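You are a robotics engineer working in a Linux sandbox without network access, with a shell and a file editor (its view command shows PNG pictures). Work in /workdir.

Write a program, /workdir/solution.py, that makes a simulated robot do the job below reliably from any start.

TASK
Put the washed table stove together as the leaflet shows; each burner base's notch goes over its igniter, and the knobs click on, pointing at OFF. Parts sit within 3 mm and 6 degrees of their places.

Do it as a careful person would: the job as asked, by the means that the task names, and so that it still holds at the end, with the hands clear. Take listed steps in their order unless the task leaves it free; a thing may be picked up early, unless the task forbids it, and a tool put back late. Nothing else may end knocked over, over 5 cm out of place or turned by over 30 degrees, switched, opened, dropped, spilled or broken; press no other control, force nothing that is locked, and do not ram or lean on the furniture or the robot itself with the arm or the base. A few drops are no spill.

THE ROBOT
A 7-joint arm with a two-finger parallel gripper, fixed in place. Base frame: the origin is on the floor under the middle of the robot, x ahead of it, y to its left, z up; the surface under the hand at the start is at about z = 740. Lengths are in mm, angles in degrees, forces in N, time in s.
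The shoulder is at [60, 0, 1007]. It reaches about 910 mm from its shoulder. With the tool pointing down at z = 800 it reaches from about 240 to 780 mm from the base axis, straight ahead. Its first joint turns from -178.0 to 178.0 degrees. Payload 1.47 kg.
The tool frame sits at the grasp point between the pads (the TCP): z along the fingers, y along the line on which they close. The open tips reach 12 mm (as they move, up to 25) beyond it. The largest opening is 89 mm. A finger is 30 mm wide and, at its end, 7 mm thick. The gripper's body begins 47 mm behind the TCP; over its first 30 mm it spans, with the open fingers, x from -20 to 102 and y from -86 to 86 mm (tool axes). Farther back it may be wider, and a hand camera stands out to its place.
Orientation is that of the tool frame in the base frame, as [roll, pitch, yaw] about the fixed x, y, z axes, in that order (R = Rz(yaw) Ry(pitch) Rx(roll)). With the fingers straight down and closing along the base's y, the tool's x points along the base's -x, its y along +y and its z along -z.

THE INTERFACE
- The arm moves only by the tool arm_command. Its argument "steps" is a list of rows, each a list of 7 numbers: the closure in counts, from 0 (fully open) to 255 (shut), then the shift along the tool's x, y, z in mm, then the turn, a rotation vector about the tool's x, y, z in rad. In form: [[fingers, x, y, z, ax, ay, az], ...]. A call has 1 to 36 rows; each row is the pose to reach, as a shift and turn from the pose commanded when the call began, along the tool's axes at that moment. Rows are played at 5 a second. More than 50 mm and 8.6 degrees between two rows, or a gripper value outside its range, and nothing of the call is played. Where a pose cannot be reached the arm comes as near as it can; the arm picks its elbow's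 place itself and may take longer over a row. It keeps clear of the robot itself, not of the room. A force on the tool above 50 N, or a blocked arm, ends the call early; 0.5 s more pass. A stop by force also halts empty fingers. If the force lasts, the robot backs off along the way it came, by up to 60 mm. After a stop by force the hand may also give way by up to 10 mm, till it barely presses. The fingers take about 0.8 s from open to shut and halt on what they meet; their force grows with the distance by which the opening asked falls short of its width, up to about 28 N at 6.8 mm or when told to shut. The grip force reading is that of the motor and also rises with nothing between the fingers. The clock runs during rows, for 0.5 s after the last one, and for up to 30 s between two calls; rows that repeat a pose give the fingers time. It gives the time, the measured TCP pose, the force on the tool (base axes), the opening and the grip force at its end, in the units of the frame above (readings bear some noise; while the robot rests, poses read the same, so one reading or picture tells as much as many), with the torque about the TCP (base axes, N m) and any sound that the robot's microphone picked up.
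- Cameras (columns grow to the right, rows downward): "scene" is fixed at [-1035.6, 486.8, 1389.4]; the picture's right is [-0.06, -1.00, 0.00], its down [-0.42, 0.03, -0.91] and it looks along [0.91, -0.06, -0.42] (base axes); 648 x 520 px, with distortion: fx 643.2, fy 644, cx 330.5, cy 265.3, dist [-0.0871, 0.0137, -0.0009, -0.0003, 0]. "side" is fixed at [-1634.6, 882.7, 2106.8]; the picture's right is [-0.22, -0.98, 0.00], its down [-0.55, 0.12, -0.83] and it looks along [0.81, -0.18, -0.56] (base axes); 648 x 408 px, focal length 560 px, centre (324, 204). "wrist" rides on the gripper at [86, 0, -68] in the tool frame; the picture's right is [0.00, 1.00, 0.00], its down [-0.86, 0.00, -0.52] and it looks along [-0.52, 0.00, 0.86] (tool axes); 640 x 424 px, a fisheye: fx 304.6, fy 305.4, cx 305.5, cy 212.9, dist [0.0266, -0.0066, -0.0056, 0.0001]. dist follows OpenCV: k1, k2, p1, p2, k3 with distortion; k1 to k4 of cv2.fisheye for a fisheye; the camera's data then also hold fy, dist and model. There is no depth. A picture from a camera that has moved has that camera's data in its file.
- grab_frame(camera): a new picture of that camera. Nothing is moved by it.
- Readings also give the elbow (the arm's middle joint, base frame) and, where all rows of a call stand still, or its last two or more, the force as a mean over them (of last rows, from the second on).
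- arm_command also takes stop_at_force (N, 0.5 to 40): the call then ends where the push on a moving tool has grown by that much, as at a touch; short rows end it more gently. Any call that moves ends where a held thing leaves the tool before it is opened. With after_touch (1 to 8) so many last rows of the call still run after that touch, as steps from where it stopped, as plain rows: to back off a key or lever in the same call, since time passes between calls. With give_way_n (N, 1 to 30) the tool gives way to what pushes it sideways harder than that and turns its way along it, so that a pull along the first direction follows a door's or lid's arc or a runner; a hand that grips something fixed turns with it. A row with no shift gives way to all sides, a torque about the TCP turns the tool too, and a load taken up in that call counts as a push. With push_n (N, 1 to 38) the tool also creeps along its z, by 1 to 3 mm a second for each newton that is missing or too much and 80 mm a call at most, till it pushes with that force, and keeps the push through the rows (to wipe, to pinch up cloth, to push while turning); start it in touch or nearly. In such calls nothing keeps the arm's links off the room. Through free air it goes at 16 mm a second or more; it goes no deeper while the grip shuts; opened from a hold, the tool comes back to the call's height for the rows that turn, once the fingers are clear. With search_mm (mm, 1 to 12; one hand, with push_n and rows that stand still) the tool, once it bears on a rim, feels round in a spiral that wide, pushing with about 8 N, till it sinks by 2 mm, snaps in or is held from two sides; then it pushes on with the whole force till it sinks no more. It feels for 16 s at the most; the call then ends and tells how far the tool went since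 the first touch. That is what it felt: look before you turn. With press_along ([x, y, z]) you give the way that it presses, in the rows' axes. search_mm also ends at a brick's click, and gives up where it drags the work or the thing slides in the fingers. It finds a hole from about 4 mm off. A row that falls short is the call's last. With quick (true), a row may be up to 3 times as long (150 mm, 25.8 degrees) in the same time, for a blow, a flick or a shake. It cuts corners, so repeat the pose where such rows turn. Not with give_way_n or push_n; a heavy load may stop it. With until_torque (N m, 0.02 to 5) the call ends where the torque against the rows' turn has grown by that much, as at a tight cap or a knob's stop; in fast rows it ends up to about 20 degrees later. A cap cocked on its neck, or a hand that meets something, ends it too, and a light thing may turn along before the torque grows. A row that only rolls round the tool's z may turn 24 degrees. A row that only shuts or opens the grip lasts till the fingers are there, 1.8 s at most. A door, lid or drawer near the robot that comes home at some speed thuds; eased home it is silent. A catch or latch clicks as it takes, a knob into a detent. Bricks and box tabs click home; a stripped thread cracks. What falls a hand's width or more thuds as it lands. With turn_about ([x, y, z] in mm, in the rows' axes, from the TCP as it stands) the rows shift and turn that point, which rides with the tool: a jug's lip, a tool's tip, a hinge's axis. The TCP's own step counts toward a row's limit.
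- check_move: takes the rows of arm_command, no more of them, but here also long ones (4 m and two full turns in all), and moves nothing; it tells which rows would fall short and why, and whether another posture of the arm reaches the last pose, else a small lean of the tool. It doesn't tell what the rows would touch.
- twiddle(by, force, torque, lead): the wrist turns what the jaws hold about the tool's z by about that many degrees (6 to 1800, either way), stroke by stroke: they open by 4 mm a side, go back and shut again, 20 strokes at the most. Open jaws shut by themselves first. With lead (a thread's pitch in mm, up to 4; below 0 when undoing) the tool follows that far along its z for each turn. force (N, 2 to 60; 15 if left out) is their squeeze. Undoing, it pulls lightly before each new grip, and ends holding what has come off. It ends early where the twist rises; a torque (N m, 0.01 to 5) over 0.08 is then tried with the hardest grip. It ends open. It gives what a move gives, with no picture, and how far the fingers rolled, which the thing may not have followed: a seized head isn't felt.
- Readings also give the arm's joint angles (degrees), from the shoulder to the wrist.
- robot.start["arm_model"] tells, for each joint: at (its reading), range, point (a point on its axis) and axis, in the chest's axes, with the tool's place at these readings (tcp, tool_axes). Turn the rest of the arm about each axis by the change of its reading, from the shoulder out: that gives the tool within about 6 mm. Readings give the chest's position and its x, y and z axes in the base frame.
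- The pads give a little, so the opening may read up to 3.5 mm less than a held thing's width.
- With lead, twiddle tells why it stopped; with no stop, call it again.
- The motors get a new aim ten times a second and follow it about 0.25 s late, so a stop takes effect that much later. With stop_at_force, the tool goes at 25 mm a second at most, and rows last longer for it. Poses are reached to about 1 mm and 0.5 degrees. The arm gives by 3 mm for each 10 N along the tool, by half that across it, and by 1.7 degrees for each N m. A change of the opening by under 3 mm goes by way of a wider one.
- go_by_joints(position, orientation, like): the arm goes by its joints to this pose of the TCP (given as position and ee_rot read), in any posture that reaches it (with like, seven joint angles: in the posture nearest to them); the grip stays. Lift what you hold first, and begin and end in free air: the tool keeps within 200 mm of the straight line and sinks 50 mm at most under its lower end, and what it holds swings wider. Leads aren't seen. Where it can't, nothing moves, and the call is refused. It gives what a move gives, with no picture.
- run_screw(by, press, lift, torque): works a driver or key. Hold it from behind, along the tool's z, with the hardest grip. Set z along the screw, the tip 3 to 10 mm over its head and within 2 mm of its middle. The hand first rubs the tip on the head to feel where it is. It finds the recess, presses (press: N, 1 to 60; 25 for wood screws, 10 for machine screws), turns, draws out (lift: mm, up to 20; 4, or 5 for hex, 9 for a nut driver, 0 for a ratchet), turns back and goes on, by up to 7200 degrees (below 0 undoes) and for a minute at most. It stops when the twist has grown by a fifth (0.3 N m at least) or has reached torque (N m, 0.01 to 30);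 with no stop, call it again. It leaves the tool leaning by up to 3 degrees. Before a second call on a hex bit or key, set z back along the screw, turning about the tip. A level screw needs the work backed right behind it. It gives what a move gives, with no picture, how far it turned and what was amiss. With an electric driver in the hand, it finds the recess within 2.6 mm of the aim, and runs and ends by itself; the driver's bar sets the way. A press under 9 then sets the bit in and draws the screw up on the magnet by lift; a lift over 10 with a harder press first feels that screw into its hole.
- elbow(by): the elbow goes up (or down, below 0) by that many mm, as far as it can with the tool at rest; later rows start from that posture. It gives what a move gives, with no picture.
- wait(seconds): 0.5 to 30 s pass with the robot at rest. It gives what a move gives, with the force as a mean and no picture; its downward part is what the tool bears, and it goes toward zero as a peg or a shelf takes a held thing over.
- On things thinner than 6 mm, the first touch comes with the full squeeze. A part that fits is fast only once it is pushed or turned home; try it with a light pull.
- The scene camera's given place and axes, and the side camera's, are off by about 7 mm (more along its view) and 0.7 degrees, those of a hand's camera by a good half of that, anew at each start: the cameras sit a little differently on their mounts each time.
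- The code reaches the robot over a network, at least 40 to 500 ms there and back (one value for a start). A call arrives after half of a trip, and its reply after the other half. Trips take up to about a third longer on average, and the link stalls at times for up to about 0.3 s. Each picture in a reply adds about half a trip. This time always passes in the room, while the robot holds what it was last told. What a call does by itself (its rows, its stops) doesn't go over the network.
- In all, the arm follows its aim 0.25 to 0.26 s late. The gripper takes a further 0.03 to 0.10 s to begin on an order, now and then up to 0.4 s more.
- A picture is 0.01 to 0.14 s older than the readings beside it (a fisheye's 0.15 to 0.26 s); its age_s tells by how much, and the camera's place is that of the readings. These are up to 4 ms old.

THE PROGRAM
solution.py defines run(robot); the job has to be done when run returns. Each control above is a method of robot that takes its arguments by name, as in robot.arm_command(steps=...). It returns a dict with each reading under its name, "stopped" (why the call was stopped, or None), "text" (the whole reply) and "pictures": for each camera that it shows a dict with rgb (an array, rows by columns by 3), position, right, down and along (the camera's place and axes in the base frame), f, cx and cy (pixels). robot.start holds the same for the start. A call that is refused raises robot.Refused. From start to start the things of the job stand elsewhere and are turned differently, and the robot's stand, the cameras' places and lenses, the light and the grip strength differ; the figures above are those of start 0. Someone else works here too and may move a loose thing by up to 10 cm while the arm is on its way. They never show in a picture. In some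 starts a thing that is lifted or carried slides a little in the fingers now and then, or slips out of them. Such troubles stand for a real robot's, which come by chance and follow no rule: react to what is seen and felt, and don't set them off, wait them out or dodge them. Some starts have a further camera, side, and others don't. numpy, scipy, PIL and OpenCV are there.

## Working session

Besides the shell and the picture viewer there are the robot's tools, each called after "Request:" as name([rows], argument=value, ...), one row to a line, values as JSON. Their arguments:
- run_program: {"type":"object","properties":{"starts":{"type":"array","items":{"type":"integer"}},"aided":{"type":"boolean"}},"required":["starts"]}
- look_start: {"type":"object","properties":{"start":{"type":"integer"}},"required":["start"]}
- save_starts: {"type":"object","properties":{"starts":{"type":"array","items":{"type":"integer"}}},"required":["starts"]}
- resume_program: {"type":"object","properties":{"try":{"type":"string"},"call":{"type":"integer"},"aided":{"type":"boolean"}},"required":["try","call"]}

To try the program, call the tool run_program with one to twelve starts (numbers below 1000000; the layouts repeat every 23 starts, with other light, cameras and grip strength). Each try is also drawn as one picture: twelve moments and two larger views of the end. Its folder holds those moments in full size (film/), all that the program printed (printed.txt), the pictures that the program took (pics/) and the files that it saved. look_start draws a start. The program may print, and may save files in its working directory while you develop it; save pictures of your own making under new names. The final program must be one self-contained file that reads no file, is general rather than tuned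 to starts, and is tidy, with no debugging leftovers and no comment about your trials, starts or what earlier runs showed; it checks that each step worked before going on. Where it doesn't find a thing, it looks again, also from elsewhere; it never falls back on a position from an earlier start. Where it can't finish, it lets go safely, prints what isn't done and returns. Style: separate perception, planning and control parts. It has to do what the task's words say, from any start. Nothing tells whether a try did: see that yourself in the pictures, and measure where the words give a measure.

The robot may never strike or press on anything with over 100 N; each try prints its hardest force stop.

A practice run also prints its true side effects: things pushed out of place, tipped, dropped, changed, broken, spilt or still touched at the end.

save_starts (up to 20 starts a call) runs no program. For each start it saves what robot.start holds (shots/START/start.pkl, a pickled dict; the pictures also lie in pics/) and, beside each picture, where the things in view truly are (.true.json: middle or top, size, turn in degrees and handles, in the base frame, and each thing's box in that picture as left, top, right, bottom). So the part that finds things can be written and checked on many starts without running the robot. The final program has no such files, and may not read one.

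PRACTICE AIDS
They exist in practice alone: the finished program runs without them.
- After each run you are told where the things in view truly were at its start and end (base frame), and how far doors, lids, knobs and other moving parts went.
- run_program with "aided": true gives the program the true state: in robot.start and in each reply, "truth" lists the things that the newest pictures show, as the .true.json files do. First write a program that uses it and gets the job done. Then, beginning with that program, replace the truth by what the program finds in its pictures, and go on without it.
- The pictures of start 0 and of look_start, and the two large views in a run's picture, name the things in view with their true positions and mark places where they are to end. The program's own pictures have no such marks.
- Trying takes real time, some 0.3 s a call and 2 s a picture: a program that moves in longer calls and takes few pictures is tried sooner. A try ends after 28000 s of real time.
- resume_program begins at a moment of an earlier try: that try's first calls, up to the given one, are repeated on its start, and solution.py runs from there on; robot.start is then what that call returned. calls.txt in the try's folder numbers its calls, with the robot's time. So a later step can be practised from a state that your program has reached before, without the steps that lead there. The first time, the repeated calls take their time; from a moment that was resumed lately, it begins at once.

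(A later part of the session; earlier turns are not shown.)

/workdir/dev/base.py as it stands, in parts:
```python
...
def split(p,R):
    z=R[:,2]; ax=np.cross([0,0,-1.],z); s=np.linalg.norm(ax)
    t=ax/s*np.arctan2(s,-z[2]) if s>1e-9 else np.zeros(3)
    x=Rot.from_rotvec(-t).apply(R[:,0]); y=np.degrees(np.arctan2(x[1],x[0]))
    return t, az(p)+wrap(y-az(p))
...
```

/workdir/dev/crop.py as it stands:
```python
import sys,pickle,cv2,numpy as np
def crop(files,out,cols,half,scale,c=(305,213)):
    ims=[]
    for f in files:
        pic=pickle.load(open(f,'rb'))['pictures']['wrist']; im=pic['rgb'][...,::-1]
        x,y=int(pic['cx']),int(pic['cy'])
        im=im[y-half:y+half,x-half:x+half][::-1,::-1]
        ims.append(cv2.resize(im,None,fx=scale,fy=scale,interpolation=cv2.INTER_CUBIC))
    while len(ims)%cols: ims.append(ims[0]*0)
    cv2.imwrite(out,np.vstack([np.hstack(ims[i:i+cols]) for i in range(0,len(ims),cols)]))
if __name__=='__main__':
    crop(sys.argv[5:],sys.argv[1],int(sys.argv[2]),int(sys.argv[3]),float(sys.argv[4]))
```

View /workdir/pics/m.png

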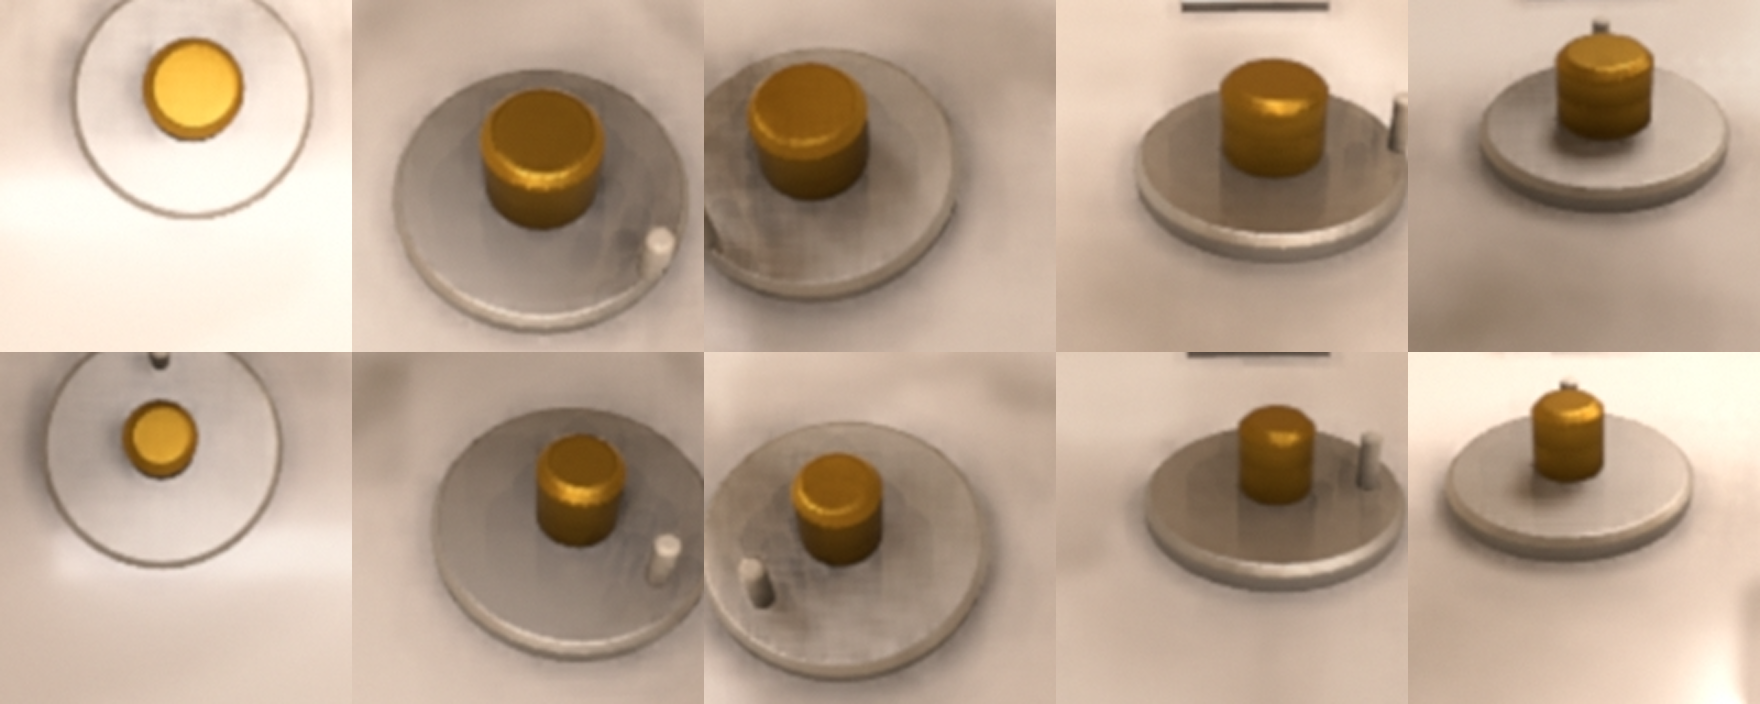

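View /workdir/pics/m2.png

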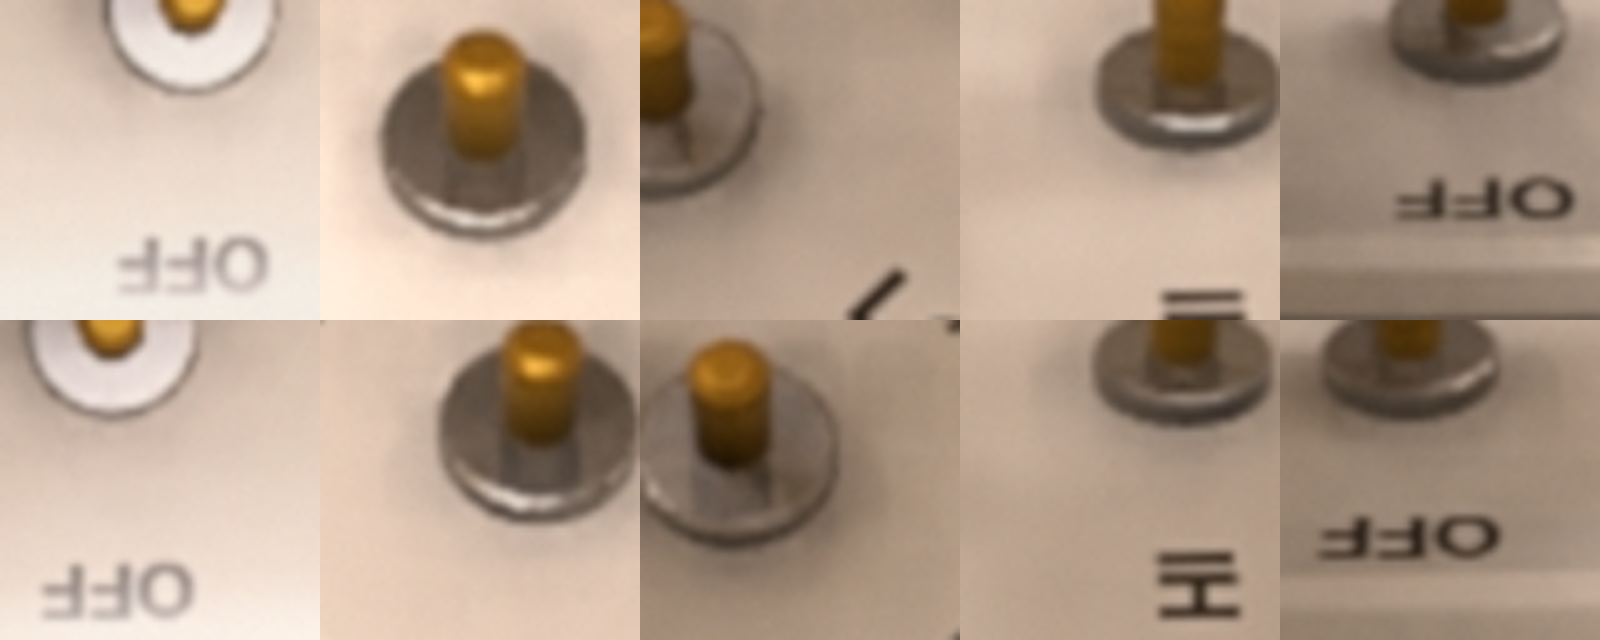

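View /workdir/pics/m3.png

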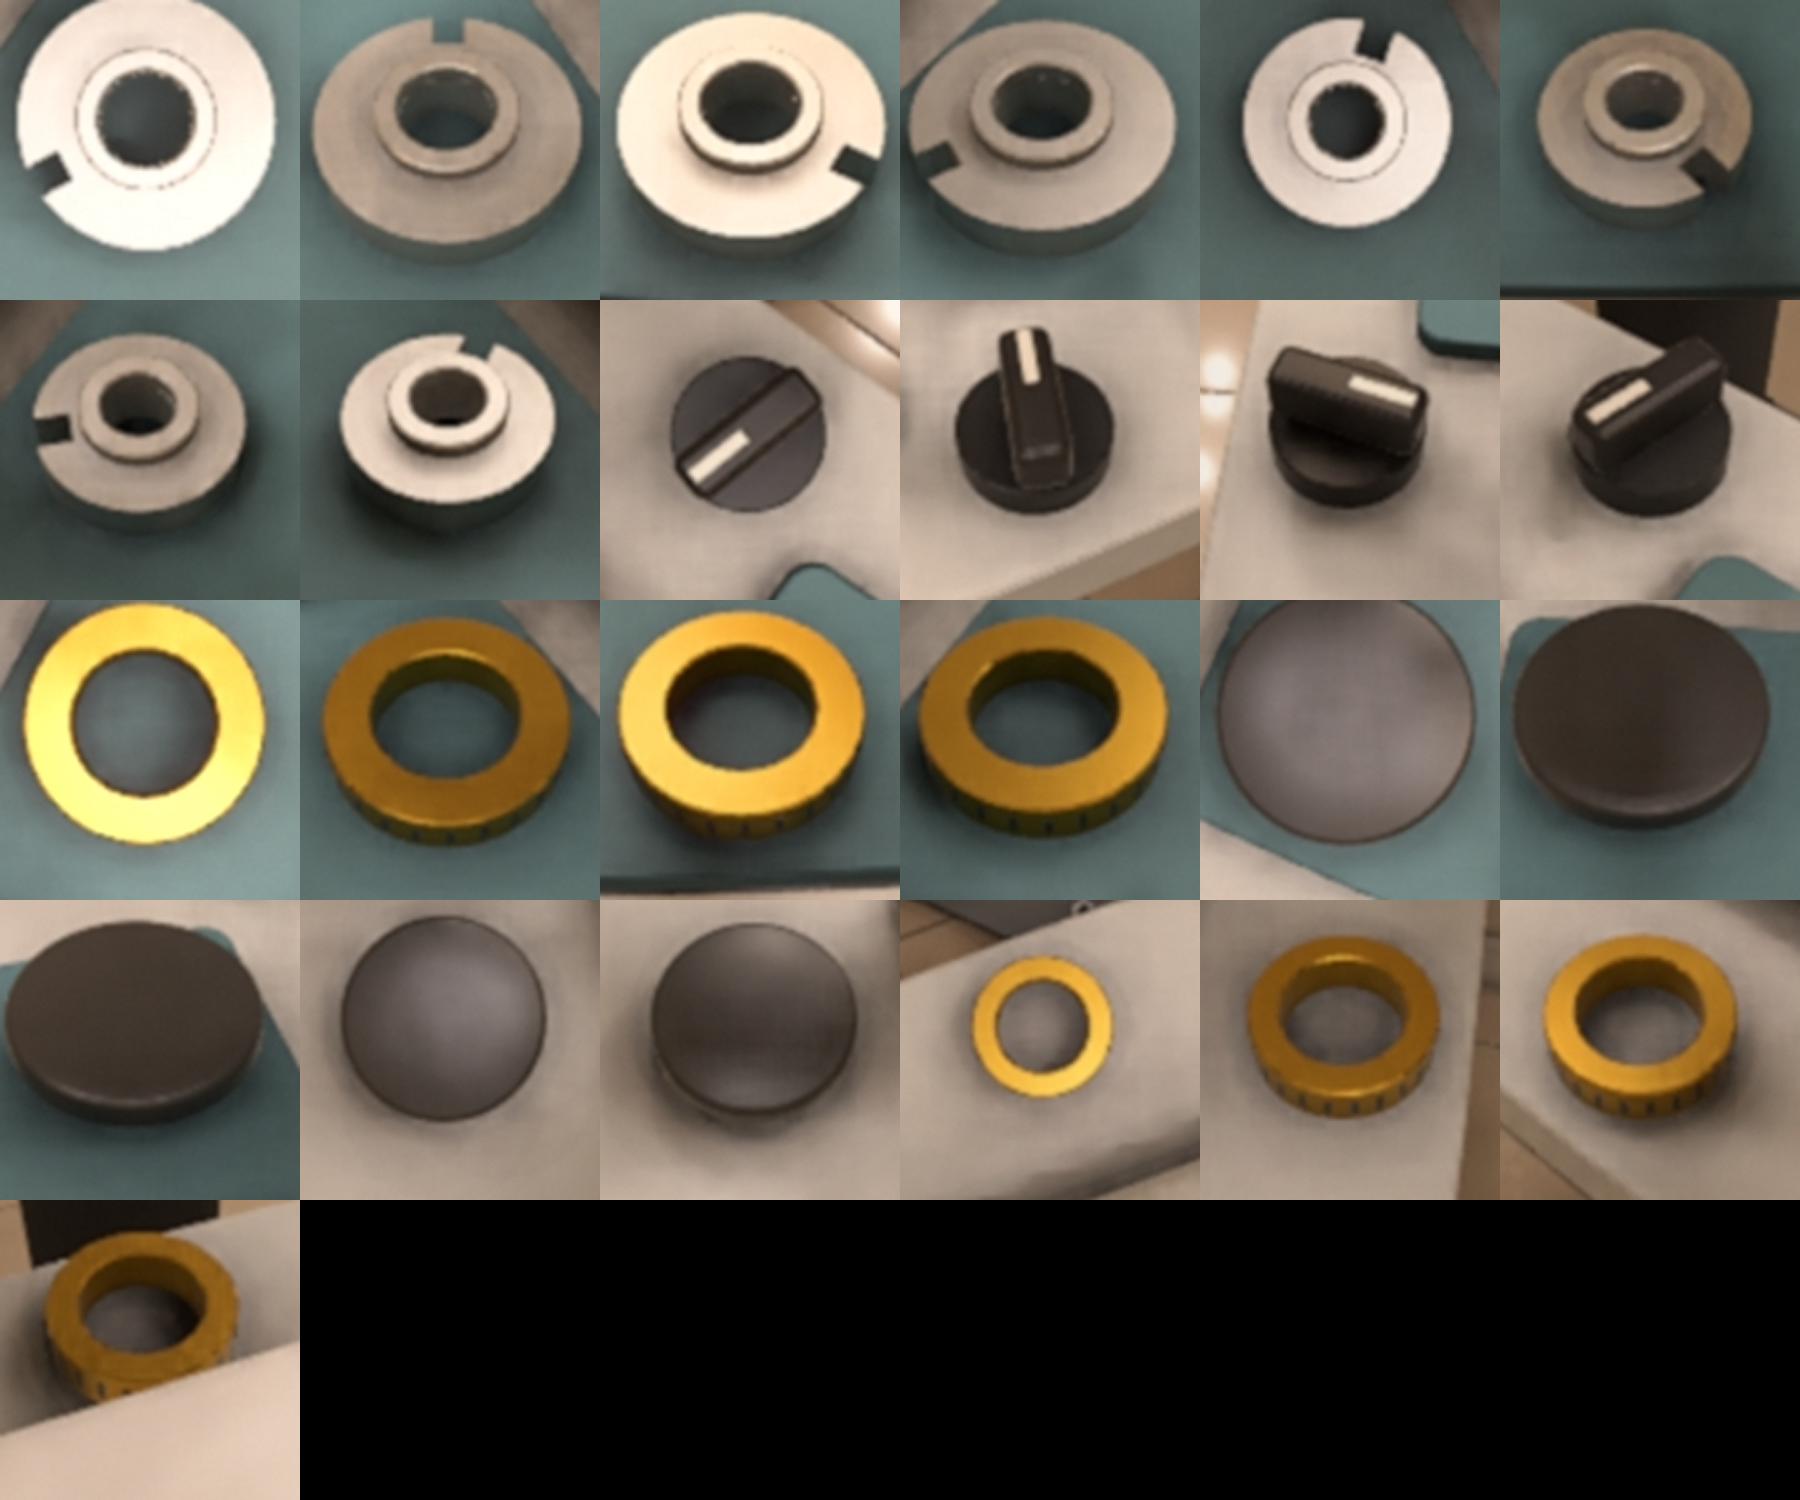

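```bash
cd /workdir; cat > dev/geo0.py <<'E'
import numpy as np, cv2, pickle, glob
from scipy.spatial.transform import Rotation as Rot
from scipy.optimize import least_squares
class View:
    def __init__(s,pic):
        s.rgb=pic['rgb']; s.img=s.rgb.astype(np.float32)
        R=np.array([pic['right'],pic['down'],pic['along']],float).T; U,_,V=np.linalg.svd(R); s.R0=U@V
        s.t0=np.array(pic['position'],float); s.K=np.array([pic['f'],pic['fy'],pic['cx'],pic['cy']]); s.D=np.array(pic['dist'])
    def pose(s,m): return s.R0@Rot.from_rotvec(np.radians(m[:3])).as_matrix(), s.t0+s.R0@m[3:6]
    def project(s,P,m):
        R,t=s.pose(m); c=(P-t)@R; r=np.hypot(c[...,0],c[...,1])+1e-9; th=np.arctan2(r,c[...,2]); t2=th*th
        d=th*(1+t2*(s.D[0]+t2*(s.D[1]+t2*(s.D[2]+t2*s.D[3]))))/r
        K=s.K
        if len(m)>6: d=d*(1+m[6]/100+m[7]/100*t2); K=K+np.array([0,0,m[8],m[9]])
        return np.stack([K[0]*d*c[...,0]+K[2],K[1]*d*c[...,1]+K[3]],-1)
    def sample(s,uv,img=None):
        sh=uv.shape[:-1]; u=uv.reshape(-1,uv.shape[-2],2).astype(np.float32)
        o=cv2.remap(s.img if img is None else img,u[...,0],u[...,1],cv2.INTER_CUBIC,borderMode=cv2.BORDER_REPLICATE)
        return o.reshape(*sh,-1)
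def load(pat): return {f.split('snap_')[1][:-4]:View(pickle.load(open(f,'rb'))['pictures']['wrist']) for f in sorted(glob.glob(pat))}
def cyl_sil(c,r,z0,z1,ch,eye,n=32):
    "silhouette of a chamfered cylinder seen from above: points, outward normals"
    d=eye[:2]-c[:2]; D=np.hypot(*d); a0=np.arctan2(d[1],d[0]); P=[];O=[]
    for a in np.linspace(0,2*np.pi,n,endpoint=False):
        e=np.array([np.cos(a+a0),np.sin(a+a0),0])
        h=D*np.cos(a)-r
        if h>0: p=e*r+[0,0,z0]
        else:
            H=eye[2]-c[2]-z1; el=np.arctan2(-h,H); p=e*(r-ch+ch*np.cos(el))+[0,0,z1-ch+ch*np.sin(el)]
        P.append(c+p);O.append(np.array([-e[1],e[0],0]))
    return np.array(P),np.array(O)
def ok_px(uv):
    u,v=uv[:,0],uv[:,1]
    return (u>15)&(u<625)&(v>8)&(v<415)&(np.hypot(u-306,v-213)<300)&~((v>260)&(((u>60)&(u<215))|((u>405)&(u<570))))
def search(v,P,T,m,rng,mode):
    uv=v.project(P,m); t=v.project(P+T*.5,m)-uv; t/=np.linalg.norm(t,axis=1,keepdims=True); n=np.stack([-t[:,1],t[:,0]],1)
    s=np.arange(-rng-1,rng+1.01,.25); pr=v.sample(uv[:,None]+n[:,None]*s[:,None])
    if mode=='brass':
        x=0.78*pr[...,0]-pr[...,2]; x=pr[...,2]; g=np.abs(x[:,8:]-x[:,:-8])
    else: g=np.linalg.norm(pr[:,8:]-pr[:,:-8],axis=2)
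    s=s[4:-4]; k=np.argmax(g*np.exp(-.5*(s/rng)**2),1); i=np.arange(len(k)); 
    for _ in range(3):
        k=np.clip(k,1,len(s)-2); k=k+(g[i,k+1]>g[i,k])-1*(g[i,k-1]>g[i,k])
    k=np.clip(k,1,len(s)-2)
    a,b,c=g[i,k-1],g[i,k],g[i,k+1]; off=s[k]+.25*np.clip(.5*(a-c)/(a-2*b+c-1e-6),-1,1)
    return uv+n*off[:,None],n,ok_px(uv)&(b>12)&(b>=a)&(b>=c)
E
cat > dev/ba0.py <<'E'
from geo0 import *
import sys
V=load('../runs/007_start10/snap_[js]*.pkl'); V.update(load('../runs/004_start10/snap_[ot]*.pkl'))
# params: mount(10), per-feature x,y,r,z0,z1
F=np.array([[568,114,11,803,826],[568,-76,8,803,826],[440,114,3,802,814],[440,-76,3,802,814]],float)
def model(F,v,m):
    eye=v.pose(m)[1]; return [cyl_sil(np.array([f[0],f[1],0]),f[2],f[3],f[4],1.5 if f[2]>5 else .8,eye,32 if f[2]>5 else 12) for f in F]
# start: blob centroids
def blobs(v):
    x=v.img; b=((x[...,0]-x[...,2])/(x[...,0]+10)>.6).astype(np.uint8); n,l,st,c=cv2.connectedComponentsWithStats(b); return c[1:][st[1:,4]>25]
obs=[]
for k,v in V.items():
    B=blobs(v)
    for j,f in enumerate(F):
        u=v.project(np.array([[f[0],f[1],(f[3]+f[4])/2]]),np.zeros(6))
        if not ok_px(u)[0]: continue
        d=np.linalg.norm(B-u,axis=1)
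        if d.min()<35: obs.append((v,j,B[d.argmin()]))
x=least_squares(lambda x:np.concatenate([v.project(x[6:].reshape(4,3)[j],x[:6])-u for v,j,u in obs]),np.r_[np.zeros(6),np.c_[F[:,:2],F[:,3:].mean(1)].ravel()],loss='cauchy')
print(x.x.round(2),np.median(abs(x.fun)))
m=np.r_[x.x[:6],0,0,0,0]; C=x.x[6:].reshape(4,3); F[:,:2]=C[:,:2]; F[:,3]=C[:,2]-[8,8,6,6]; F[:,4]=C[:,2]+[8,8,6,6]
for it,rng in enumerate([5,3,2,2]):
    M=[]
    for k,v in V.items():
        P,T=map(np.vstack,zip(*model(F,v,m))); M.append(search(v,P,T,m,rng,'brass'))
    W=float(sys.argv[1])
    def res(x,split=False):
        m=x[:10];F=x[10:].reshape(4,5); out=[]
        for v,(q,n,ok) in zip(V.values(),M):
            P,T=map(np.vstack,zip(*model(F,v,m))); out.append((((v.project(P,m)-q)*n).sum(1))[ok])
        return out if split else np.concatenate(out+[m[6:]*W])
    r=least_squares(res,np.r_[m,F.ravel()],loss='cauchy',f_scale=.5,max_nfev=6); m=r.x[:10];F=r.x[10:].reshape(4,5)
    print(m.round(2),np.median(abs(r.fun)))
print(F.round(2)); print({k:round(float(np.median(abs(o))),2) for k,o in zip(V,res(r.x,True))})
np.save('m10.npy',m)
E
cd dev; time python3 ba0.py 0.1;  python3 ba0.py 1000
```

```text
[-4.5000e-01  9.0000e-02  6.4000e-01 -1.0800e+00 -6.4200e+00  2.0500e+00
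  5.5860e+02  1.1885e+02  8.1762e+02  5.5851e+02 -7.7070e+01  8.1793e+02
  4.3840e+02  1.1899e+02  8.1364e+02  4.3846e+02 -7.7070e+01  8.1376e+02] 0.23286870174140972
[-4.5000e-01  9.0000e-02  6.4000e-01 -1.0800e+00 -6.4200e+00  2.0500e+00
  5.5860e+02  1.1885e+02  8.1762e+02  5.5851e+02 -7.7070e+01  8.1793e+02
  4.3840e+02  1.1899e+02  8.1364e+02  4.3846e+02 -7.7070e+01  8.1376e+02] 0.23286870174140972Traceback (most recent call last):
  File "/workdir/dev/ba0.py", line 32, in <module>
    r=least_squares(res,np.r_[m,F.ravel()],loss='cauchy',f_scale=.5,max_nfev=6); m=r.x[:10];F=r.x[10:].reshape(4,5)
    return func(*args, **kwargs)
    result = trf(vector_fun.fun, vector_fun.jac, x0, f0, J0, lb, ub, ftol, xtol,
                 gtol, max_nfev, x_scale, loss_function, tr_solver,
                 tr_options.copy(), verbose, callback=callback_wrapped)
    return trf_no_bounds(
        fun, jac, x0, f0, J0, ftol, xtol, gtol, max_nfev, x_scale,
        loss_function, tr_solver, tr_options, verbose, callback=callback)
    f_new = fun(x_new)
    self._update_fun()
    ~~~~~~~~~~~~~~~~^^
    self.f = self.fun_wrapped(xp_copy(self.x))
             ~~~~~~~~~~~~~~~~^^^^^^^^^^^^^^^^^
    return np.atleast_1d(self.fun(x))
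                         ~~~~~~~~^^^
    return self.f(x, *self.args, **self.kwargs)
           ~~~~~~^^^^^^^^^^^^^^^^^^^^^^^^^^^^^^
  File "/workdir/dev/ba0.py", line 30, in res
    P,T=map(np.vstack,zip(*model(F,v,m))); out.append((((v.project(P,m)-q)*n).sum(1))[ok])
                                                         ~~~~~~~~~~~~~~^~
ValueError: operands could not be broadcast together with shapes (48,2) (88,2) 

real	0m4.520s
user	0m4.049s
sys	0m0.551s
Traceback (most recent call last):
  File "/workdir/dev/ba0.py", line 32, in <module>
    r=least_squares(res,np.r_[m,F.ravel()],loss='cauchy',f_scale=.5,max_nfev=6); m=r.x[:10];F=r.x[10:].reshape(4,5)
  File "/workdir/dev/ba0.py", line 30, in res
    P,T=map(np.vstack,zip(*model(F,v,m))); out.append((((v.project(P,m)-q)*n).sum(1))[ok])
                                                         ~~~~~~~~~~~~~~^~
ValueError: operands could not be broadcast together with shapes (48,2) (88,2) 
```

```bash
cd /workdir/dev; sed -i 's/1.5 if f\[2\]>5 else .8,eye,32 if f\[2\]>5 else 12) for f in F\]/1.5 if j<2 else .8,eye,32 if j<2 else 12) for j,f in enumerate(F)]/; s/^import sys/import sys; np.set_printoptions(suppress=True,linewidth=200)/' ba0.py; export OMP_NUM_THREADS=1; python3 ba0.py 0.1 2>&1 | tail -12;  python3 ba0.py 1000 2>&1 | tail -6
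```

```text
numpy/_core/_methods.py:144: RuntimeWarning: invalid value encountered in scalar divide
  ret = ret.dtype.type(ret / rcount)
[ -0.45   0.09   0.64  -1.08  -6.42   2.05 558.6  118.85 817.62 558.51 -77.07 817.93 438.4  118.99 813.64 438.46 -77.07 813.76] 0.23286870174140972
[-0.45  0.09  0.64 -1.08 -6.42  2.05  0.    0.    0.    0.  ] 2.2695588218048304
[-0.45  0.09  0.64 -1.08 -6.42  2.05  0.    0.    0.    0.  ] 1.802663095295425
[-0.45  0.09  0.64 -1.08 -6.42  2.05  0.    0.    0.    0.  ] 1.2902513351291511
[-0.45  0.09  0.64 -1.08 -6.42  2.05  0.    0.    0.    0.  ] 1.2902513351291511
[[558.6  118.85  11.   809.62 825.62]
 [558.51 -77.07   8.   809.93 825.93]
 [438.4  118.99   3.   807.64 819.64]
 [438.46 -77.07   3.   807.76 819.76]]
{'jetL0': 1.66, 'jetL1': nan, 'jetL2': 1.55, 'jetL3': 1.35, 'jetL4': 1.04, 'jetS0': 1.6, 'jetS1': 1.21, 'jetS2': 1.55, 'jetS3': 1.48, 'jetS4': 1.14, 'stemL0': 0.97, 'stemL1': 1.56, 'stemL2': 1.35, 'stemL3': 0.93, 'stemL4': 0.76, 'stemS0': 0.97, 'stemS1': 1.55, 'stemS2': 1.12, 'stemS3': 0.89, 'stemS4': 1.42, 'obl0': 1.19, 'obl1': 0.96, 'obl2': 1.38, 'obl3': 1.49, 'top0': 1.48, 'top1': 1.31, 'top2': 1.06, 'top3': 1.35}
[-0.45  0.09  0.64 -1.08 -6.42  2.05  0.    0.    0.    0.  ] 1.2902513351291511
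[[558.6  118.85  11.   809.62 825.62]
 [558.51 -77.07   8.   809.93 825.93]
 [438.4  118.99   3.   807.64 819.64]
 [438.46 -77.07   3.   807.76 819.76]]
{'jetL0': 1.66, 'jetL1': nan, 'jetL2': 1.55, 'jetL3': 1.35, 'jetL4': 1.04, 'jetS0': 1.6, 'jetS1': 1.21, 'jetS2': 1.55, 'jetS3': 1.48, 'jetS4': 1.14, 'stemL0': 0.97, 'stemL1': 1.56, 'stemL2': 1.35, 'stemL3': 0.93, 'stemL4': 0.76, 'stemS0': 0.97, 'stemS1': 1.55, 'stemS2': 1.12, 'stemS3': 0.89, 'stemS4': 1.42, 'obl0': 1.19, 'obl1': 0.96, 'obl2': 1.38, 'obl3': 1.49, 'top0': 1.48, 'top1': 1.31, 'top2': 1.06, 'top3': 1.35}
```

```bash
cd /workdir/dev; cat >> geo0.py <<'E'
class GN:
    def __init__(s,f,x,scale=.5,it=4,nprior=0):
        x=np.array(x,float)
        for _ in range(it):
            r=f(x); J=np.stack([(f(x+e*1e-3)-r)/1e-3 for e in np.eye(len(x))],1); w=1/(1+(r/scale)**2)
            if nprior: w[-nprior:]=1
            x-=np.linalg.solve(J.T@(J*w[:,None])+1e-3*np.eye(len(x)),J.T@(w*r))
        s.x=x; s.fun=f(x)
E
sed -i "s/r=least_squares(res,np.r_\[m,F.ravel()\],loss='cauchy',f_scale=.5,max_nfev=6)/r=GN(res,np.r_[m,F.ravel()],rng\/4,3,4)/" ba0.py;  export OMP_NUM_THREADS=1; python3 ba0.py 0.1 2>&1 | tail -7;  python3 ba0.py 1000 2>&1 | tail -6
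```

```text
[-0.43 -0.01  0.63 -1.09 -6.03  2.4  -0.41  0.34 -0.48  0.38] 0.23324975073076998
[-0.43  0.01  0.63 -1.09 -6.03  2.38 -0.4   0.34 -0.35  0.36] 0.2351433016521179
[[558.44 118.88   9.75 811.16 825.41]
 [558.39 -77.07   7.27 811.28 825.25]
 [438.36 118.92   2.79 809.02 818.89]
 [438.46 -77.05   2.82 809.09 818.77]]
{'jetL0': 0.16, 'jetL1': 0.85, 'jetL2': 0.33, 'jetL3': 0.28, 'jetL4': 0.31, 'jetS0': 0.17, 'jetS1': 0.25, 'jetS2': 0.57, 'jetS3': 0.51, 'jetS4': 0.28, 'stemL0': 0.19, 'stemL1': 0.42, 'stemL2': 0.32, 'stemL3': 0.22, 'stemL4': 0.62, 'stemS0': 0.18, 'stemS1': 0.2, 'stemS2': 0.37, 'stemS3': 0.19, 'stemS4': 0.53, 'obl0': 0.52, 'obl1': 0.24, 'obl2': 0.23, 'obl3': 0.19, 'top0': 0.21, 'top1': 0.11, 'top2': 0.24, 'top3': 0.2}
[-0.43  0.08  0.62 -1.09 -6.21  2.07  0.    0.    0.    0.  ] 0.2398626160304282
[[558.43 118.88   9.74 811.12 825.34]
 [558.39 -77.08   7.27 811.23 825.18]
 [438.38 118.91   2.79 808.97 818.77]
 [438.5  -77.06   2.82 809.04 818.66]]
{'jetL0': 0.15, 'jetL1': 0.89, 'jetL2': 0.22, 'jetL3': 0.25, 'jetL4': 0.38, 'jetS0': 0.13, 'jetS1': 0.28, 'jetS2': 0.58, 'jetS3': 0.46, 'jetS4': 0.26, 'stemL0': 0.26, 'stemL1': 0.37, 'stemL2': 0.27, 'stemL3': 0.21, 'stemL4': 0.8, 'stemS0': 0.2, 'stemS1': 0.17, 'stemS2': 0.29, 'stemS3': 0.19, 'stemS4': 0.54, 'obl0': 0.5, 'obl1': 0.22, 'obl2': 0.27, 'obl3': 0.18, 'top0': 0.25, 'top1': 0.08, 'top2': 0.22, 'top3': 0.21}
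```

```bash
cd /workdir/dev; cat > prof.py <<'E'
from geo0 import *
np.set_printoptions(suppress=True,linewidth=200)
m=np.load('m10.npy')[:6]
V=load('../runs/007_start10/snap_*.pkl')
A=np.linspace(0,2*np.pi,72,endpoint=False); E=np.stack([np.cos(A),np.sin(A),0*A],1); T=np.stack([-np.sin(A),np.cos(A),0*A],1)
def fitc(vs,x,half=None):
    for rng in (4,3,2,1.5,1.5):
        M=[search(v,x[:3]+E*x[3],T,m,rng,'any') for v in vs]
        if half: 
            M=[(q,n,ok&(half*((v.pose(m)[1]-x[:3]-E*x[3])*E).sum(1)>0)) for v,(q,n,ok) in zip(vs,M)]
        r=GN(lambda x:np.concatenate([((v.project(x[:3]+E*x[3],m)-q)*n).sum(1)[ok] for v,(q,n,ok) in zip(vs,M)]),x,rng/4); x=r.x
    return x.round(2),len(r.fun),np.median(abs(r.fun)).round(2)
def emap(vs,c,rmax,z0,z1):
    out=[]
    rs=np.arange(1,rmax,.25); zs=np.arange(z1,z0,-.25)
    for half in (1,-1):
        acc=np.zeros((len(zs),len(rs))); 
        for v in vs:
            d=v.pose(m)[1][:2]-c[:2]
            if np.hypot(*d)<25: sel=np.ones(72,bool); w=.3
            else: sel=half*(E[:,:2]@d)/np.hypot(*d)>0; w=1
            P=np.r_[c[:2],0]+E[sel][None,None]*rs[None,:,None,None]+zs[:,None,None,None]*np.array([0,0,1.])
            uv=v.project(P,m); t=v.project(P+T[sel]*.5,m)-uv; t/=np.linalg.norm(t,axis=-1,keepdims=True); n=t[...,::-1]*[-1,1]
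            g=v.sample(uv+n*.5)-v.sample(uv-n*.5); acc+=w*np.sqrt(np.linalg.norm(g,axis=-1)).mean(-1)
        acc=(acc-acc.min())/(acc.max()-acc.min()); im=cv2.applyColorMap((acc*255).astype(np.uint8),cv2.COLORMAP_INFERNO); im=cv2.resize(im,None,fx=3,fy=3,interpolation=cv2.INTER_CUBIC)
        for r in range(5,int(rmax),5): cv2.putText(im,str(r),(int((r-1)*12)-6,12),0,.4,(0,255,0)); im[::4,int((r-1)*12)+1]=(0,255,0)
        for z in range(int(z0)//5*5+5,int(z1),5): cv2.putText(im,str(z),(0,int((z1-z)*12)),0,.4,(0,255,0)); im[int((z1-z)*12)+1,::4]=(0,255,0)
        out.append(im)
    return np.hstack(out)
if __name__=='__main__':
  for n,x,half in [('panL',(397,432,762,58),0),('panL',(397,432,749,28),0),('panL',(397,432,749,50),-1),('baseL',(450,284,760,28),0),('baseL',(450,284,765,11.5),0),('baseL',(450,284,765,15),1),('baseL',(450,284,748,28),1),
     ('baseS',(482,-240,760,22),0),('baseS',(482,-240,765,8.5),0),('baseS',(482,-240,765,12.5),0),('ringL',(575,279,760,27),0),('ringL',(575,279,760,16.5),0),('ringS',(360,-107,752,21),0),('ringS',(360,-107,752,13.5),0),
     ('capL',(659,279,760,29),-1),('capL',(659,279,754,29),1),('capS',(763,-236,752,23),-1),('knobL',(359,217,748,18),-1),('knobL',(359,217,740,18),1),('jetL',(558.4,118.9,811,27),-1),('jetS',(558.4,-77,811,27),-1),('jetS',(558.4,-77,807,27),1),('stemS',(438.5,-77,809,8),-1),('stemS',(438.5,-77,807,8),1)]:
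    print(n,half,*fitc([v for k,v in V.items() if k.startswith(n)],np.array(x,float),half))
  g=lambda n:[v for k,v in V.items() if k.startswith(n)]
  cv2.imwrite('../pics/m.png',emap(g('panL'),fitc(g('panL'),np.array([397,432,762,58.]))[0],64,742,768))
E
python3 prof.py; cd ..; R=runs/007_start10; python3 dev/crop.py pics/m2.png 4 170 1.3 $R/snap_{panL,grateL}?.pkl
```

```text
panL 0 [397.78 431.67 761.94  58.4 ] 229 0.36
panL 0 [397.27 432.92 750.01  27.17] 287 0.24
panL -1 [397.28 433.04 752.06  50.75] 111 0.38
baseL 0 [450.37 284.87 759.95  29.11] 281 0.19
baseL 0 [450.32 284.96 764.59  10.72] 285 0.25
baseL 1 [450.27 285.01 763.39  14.93] 96 0.23
baseL 1 [450.29 284.71 747.51  28.93] 53 0.15
baseS 0 [ 482.62 -239.06  759.86   23.18] 276 0.19
baseS 0 [ 482.56 -238.86  764.54    8.24] 288 0.27
baseS 0 [ 482.5  -238.86  763.87   12.53] 264 0.37
ringL 0 [575.41 279.9  759.59  26.65] 275 0.24
ringL 0 [575.37 279.97 759.5   16.54] 284 0.21
ringS 0 [ 360.44 -105.97  751.27   20.82] 271 0.41
ringS 0 [ 360.35 -105.99  751.34   14.  ] 288 0.31
capL -1 [659.13 280.29 760.96  28.85] 153 0.2
capL 1 [658.77 280.18 754.01  27.9 ] 59 0.25
capS -1 [ 763.07 -235.09  753.19   22.79] 117 0.22
knobL -1 [360.09 218.2  749.46  18.01] 157 0.16
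knobL 1 [359.97 218.14 740.51  17.79] 96 0.13
jetL -1 [558.4  118.97 809.82  26.4 ] 213 0.22
jetS -1 [558.28 -76.91 809.77  26.41] 214 0.17
jetS 1 [558.52 -77.07 806.42  26.63] 112 0.23
stemS -1 [438.71 -77.08 809.3    7.26] 159 0.26
stemS 1 [438.23 -77.18 805.66   7.41] 151 0.21
```

View /workdir/pics/m.png

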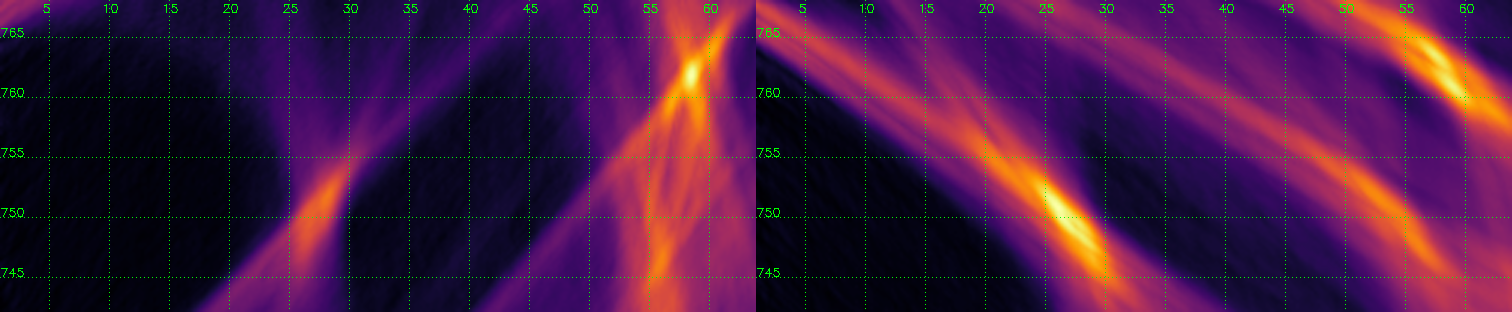

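View /workdir/pics/m2.png

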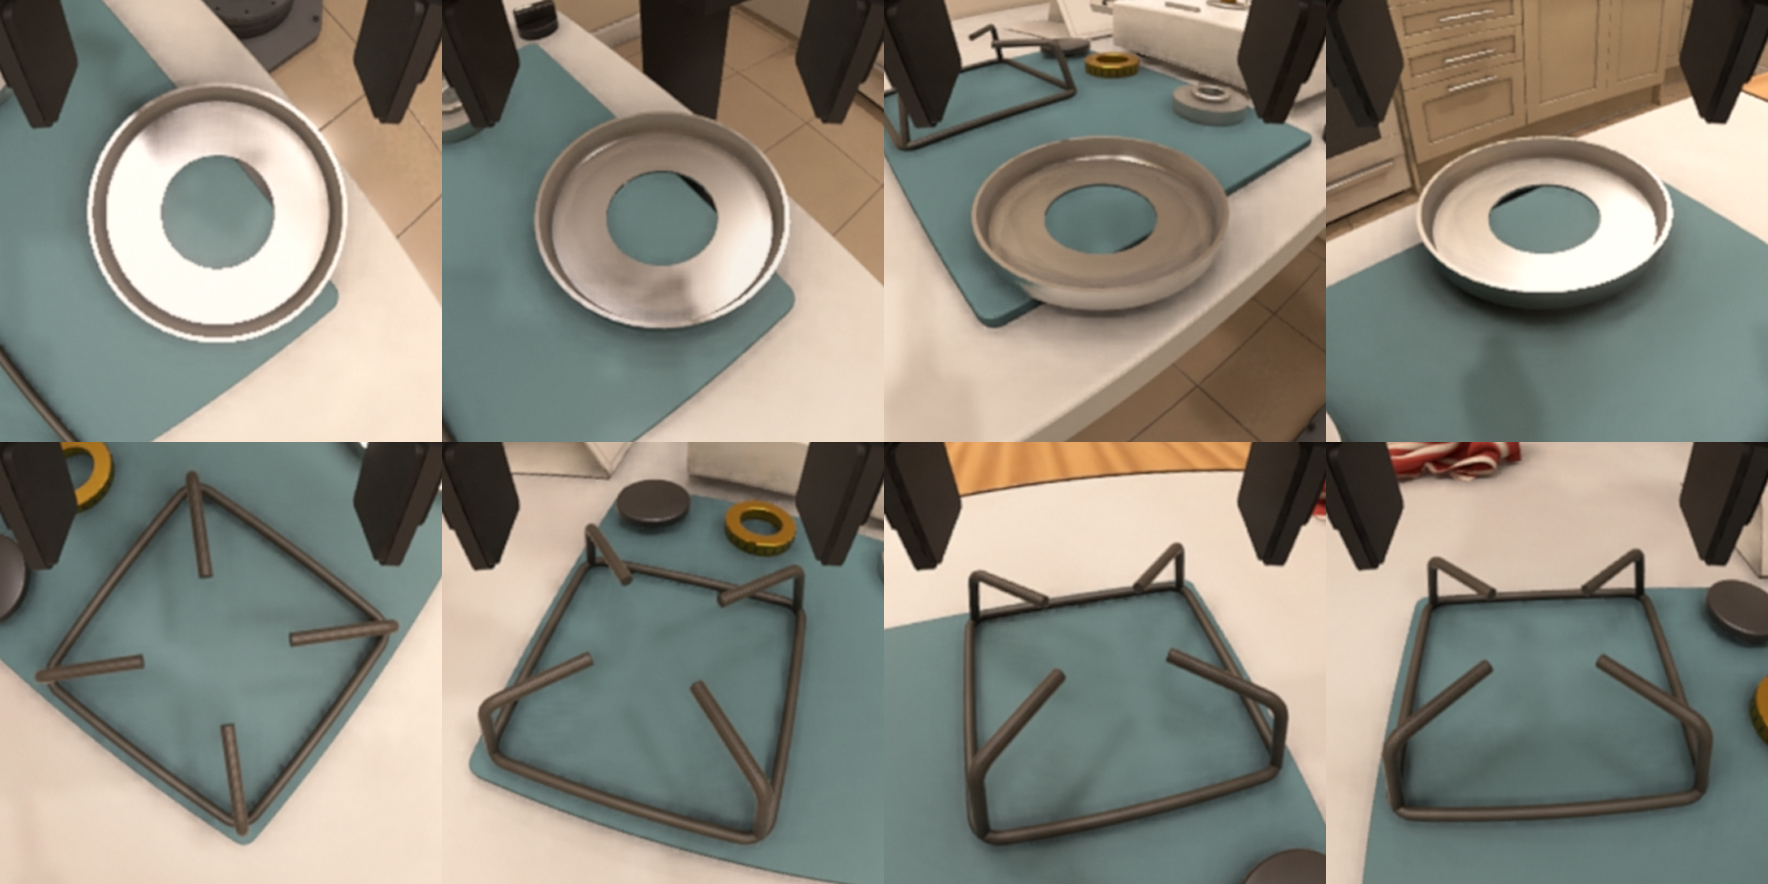

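```bash
cd /workdir/dev; cat > orth.py <<'E'
from prof import *
def ortho(v,c,ex,ey,hx,hy,res,grid=10):
    xs=np.arange(-hx,hx,res)+res/2; ys=np.arange(hy,-hy,-res)-res/2
    P=np.array(c,float)+xs[None,:,None]*np.array(ex,float)+ys[:,None,None]*np.array(ey,float)
    im=np.clip(v.sample(v.project(P,m)),0,255).astype(np.uint8)[...,::-1].copy()
    if grid:
      for g in range(-int(hx)//grid*grid,int(hx),grid):
        i=int((g+hx)/res)
        if 0<=i<im.shape[1]: im[::5,i]=(255,0,0); cv2.putText(im,str(g),(i-8,10),0,.33,(0,0,255))
      for g in range(-int(hy)//grid*grid,int(hy),grid):
        i=int((hy-g)/res)
        if 0<=i<im.shape[0]: im[i,::5]=(255,0,0); cv2.putText(im,str(g),(0,i),0,.33,(0,0,255))
    return im
def bars(segs,rad,eye,n=10):
    P=[];T=[]
    for a,b in segs:
        t=(b-a)/np.linalg.norm(b-a)
        for f in np.linspace(.15,.85,n):
            p=a+(b-a)*f; o=np.cross(t,eye-p); o/=np.linalg.norm(o); P+=[p+o*rad,p-o*rad]; T+=[t,t]
    return np.array(P),np.array(T)
def grate(x,eye):
    cx,cy,yaw,h,z0,rk,zk,rt,zt,rad=x; S=[]
    for k in range(4):
        a=np.radians(yaw+45+90*k); e=np.array([np.cos(a),np.sin(a),0]); f=np.array([-e[1],e[0],0]); c=np.array([cx,cy,0]); Z=np.array([0,0,1.])
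        S+=[(c+e*h*2**.5+Z*z0,c+f*h*2**.5+Z*z0),(c+e*h*2**.5+Z*z0,c+e*rk+Z*zk),(c+e*rk+Z*zk,c+e*40+Z*zt)]
    return bars(S,rad,eye)
if __name__=='__main__':
  vs=[V['grateL%d'%i] for i in range(4)]; x=np.array([611,421,0,74,751,98,794,40,794,3.])
  for rng in (6,5,4,3,2,2):
    M=[search(v,*grate(x,v.pose(m)[1]),m,rng,'any') for v in vs]
    r=GN(lambda x:np.concatenate([((v.project(grate(x,v.pose(m)[1])[0],m)-q)*n).sum(1)[ok] for v,(q,n,ok) in zip(vs,M)]),x,rng/4); x=r.x
  print(x.round(2),np.median(abs(r.fun)))
  d=np.array([1,1,0])/2**.5; Z=[0,0,1]
  a=ortho(V['grateL0'],(x[0],x[1],x[6]),d,[-d[0],d[1],0],110,20,.125)
  b=np.hstack([ortho(V['jetS0'],(558.4,-77,810),(0,-1,0),(1,0,0),95,95,.35),ortho(V['jetL3'],(558.4,118.9,806),(1,0,0),Z,40,95*.125/.35,.125),ortho(V['knobL0'],(360,218.2,764),(1,0,0),(0,1,0),30,95*.125/.35,.125)])
  W=max(a.shape[1],b.shape[1]); pad=lambda i:np.pad(i,((0,0),(0,W-i.shape[1]),(0,0)))
  c=np.hstack([ortho(V['jetS3'],(558.4,-77,806),(1,0,0),Z,30,30,.125),ortho(V['baseS0'],(482.6,-239,760),(1,0,0),(0,1,0),30,30,.125),ortho(V['baseL0'],(450.3,284.9,760),(1,0,0),(0,1,0),30,30,.125)])
  cv2.imwrite('../pics/m.png',np.vstack([pad(a),pad(b),pad(c)]))
E
sed -i 's/ys=np.arange(hy,-hy,-res)-res\/2/ys=hy-res*(np.arange(int(2*hy\/res))+.5)/' orth.py; python3 orth.py
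```

```text
[611.31 420.99  -0.02  73.94 751.56  96.4  793.52  40.   794.36   3.34] 0.28090433256311464
```

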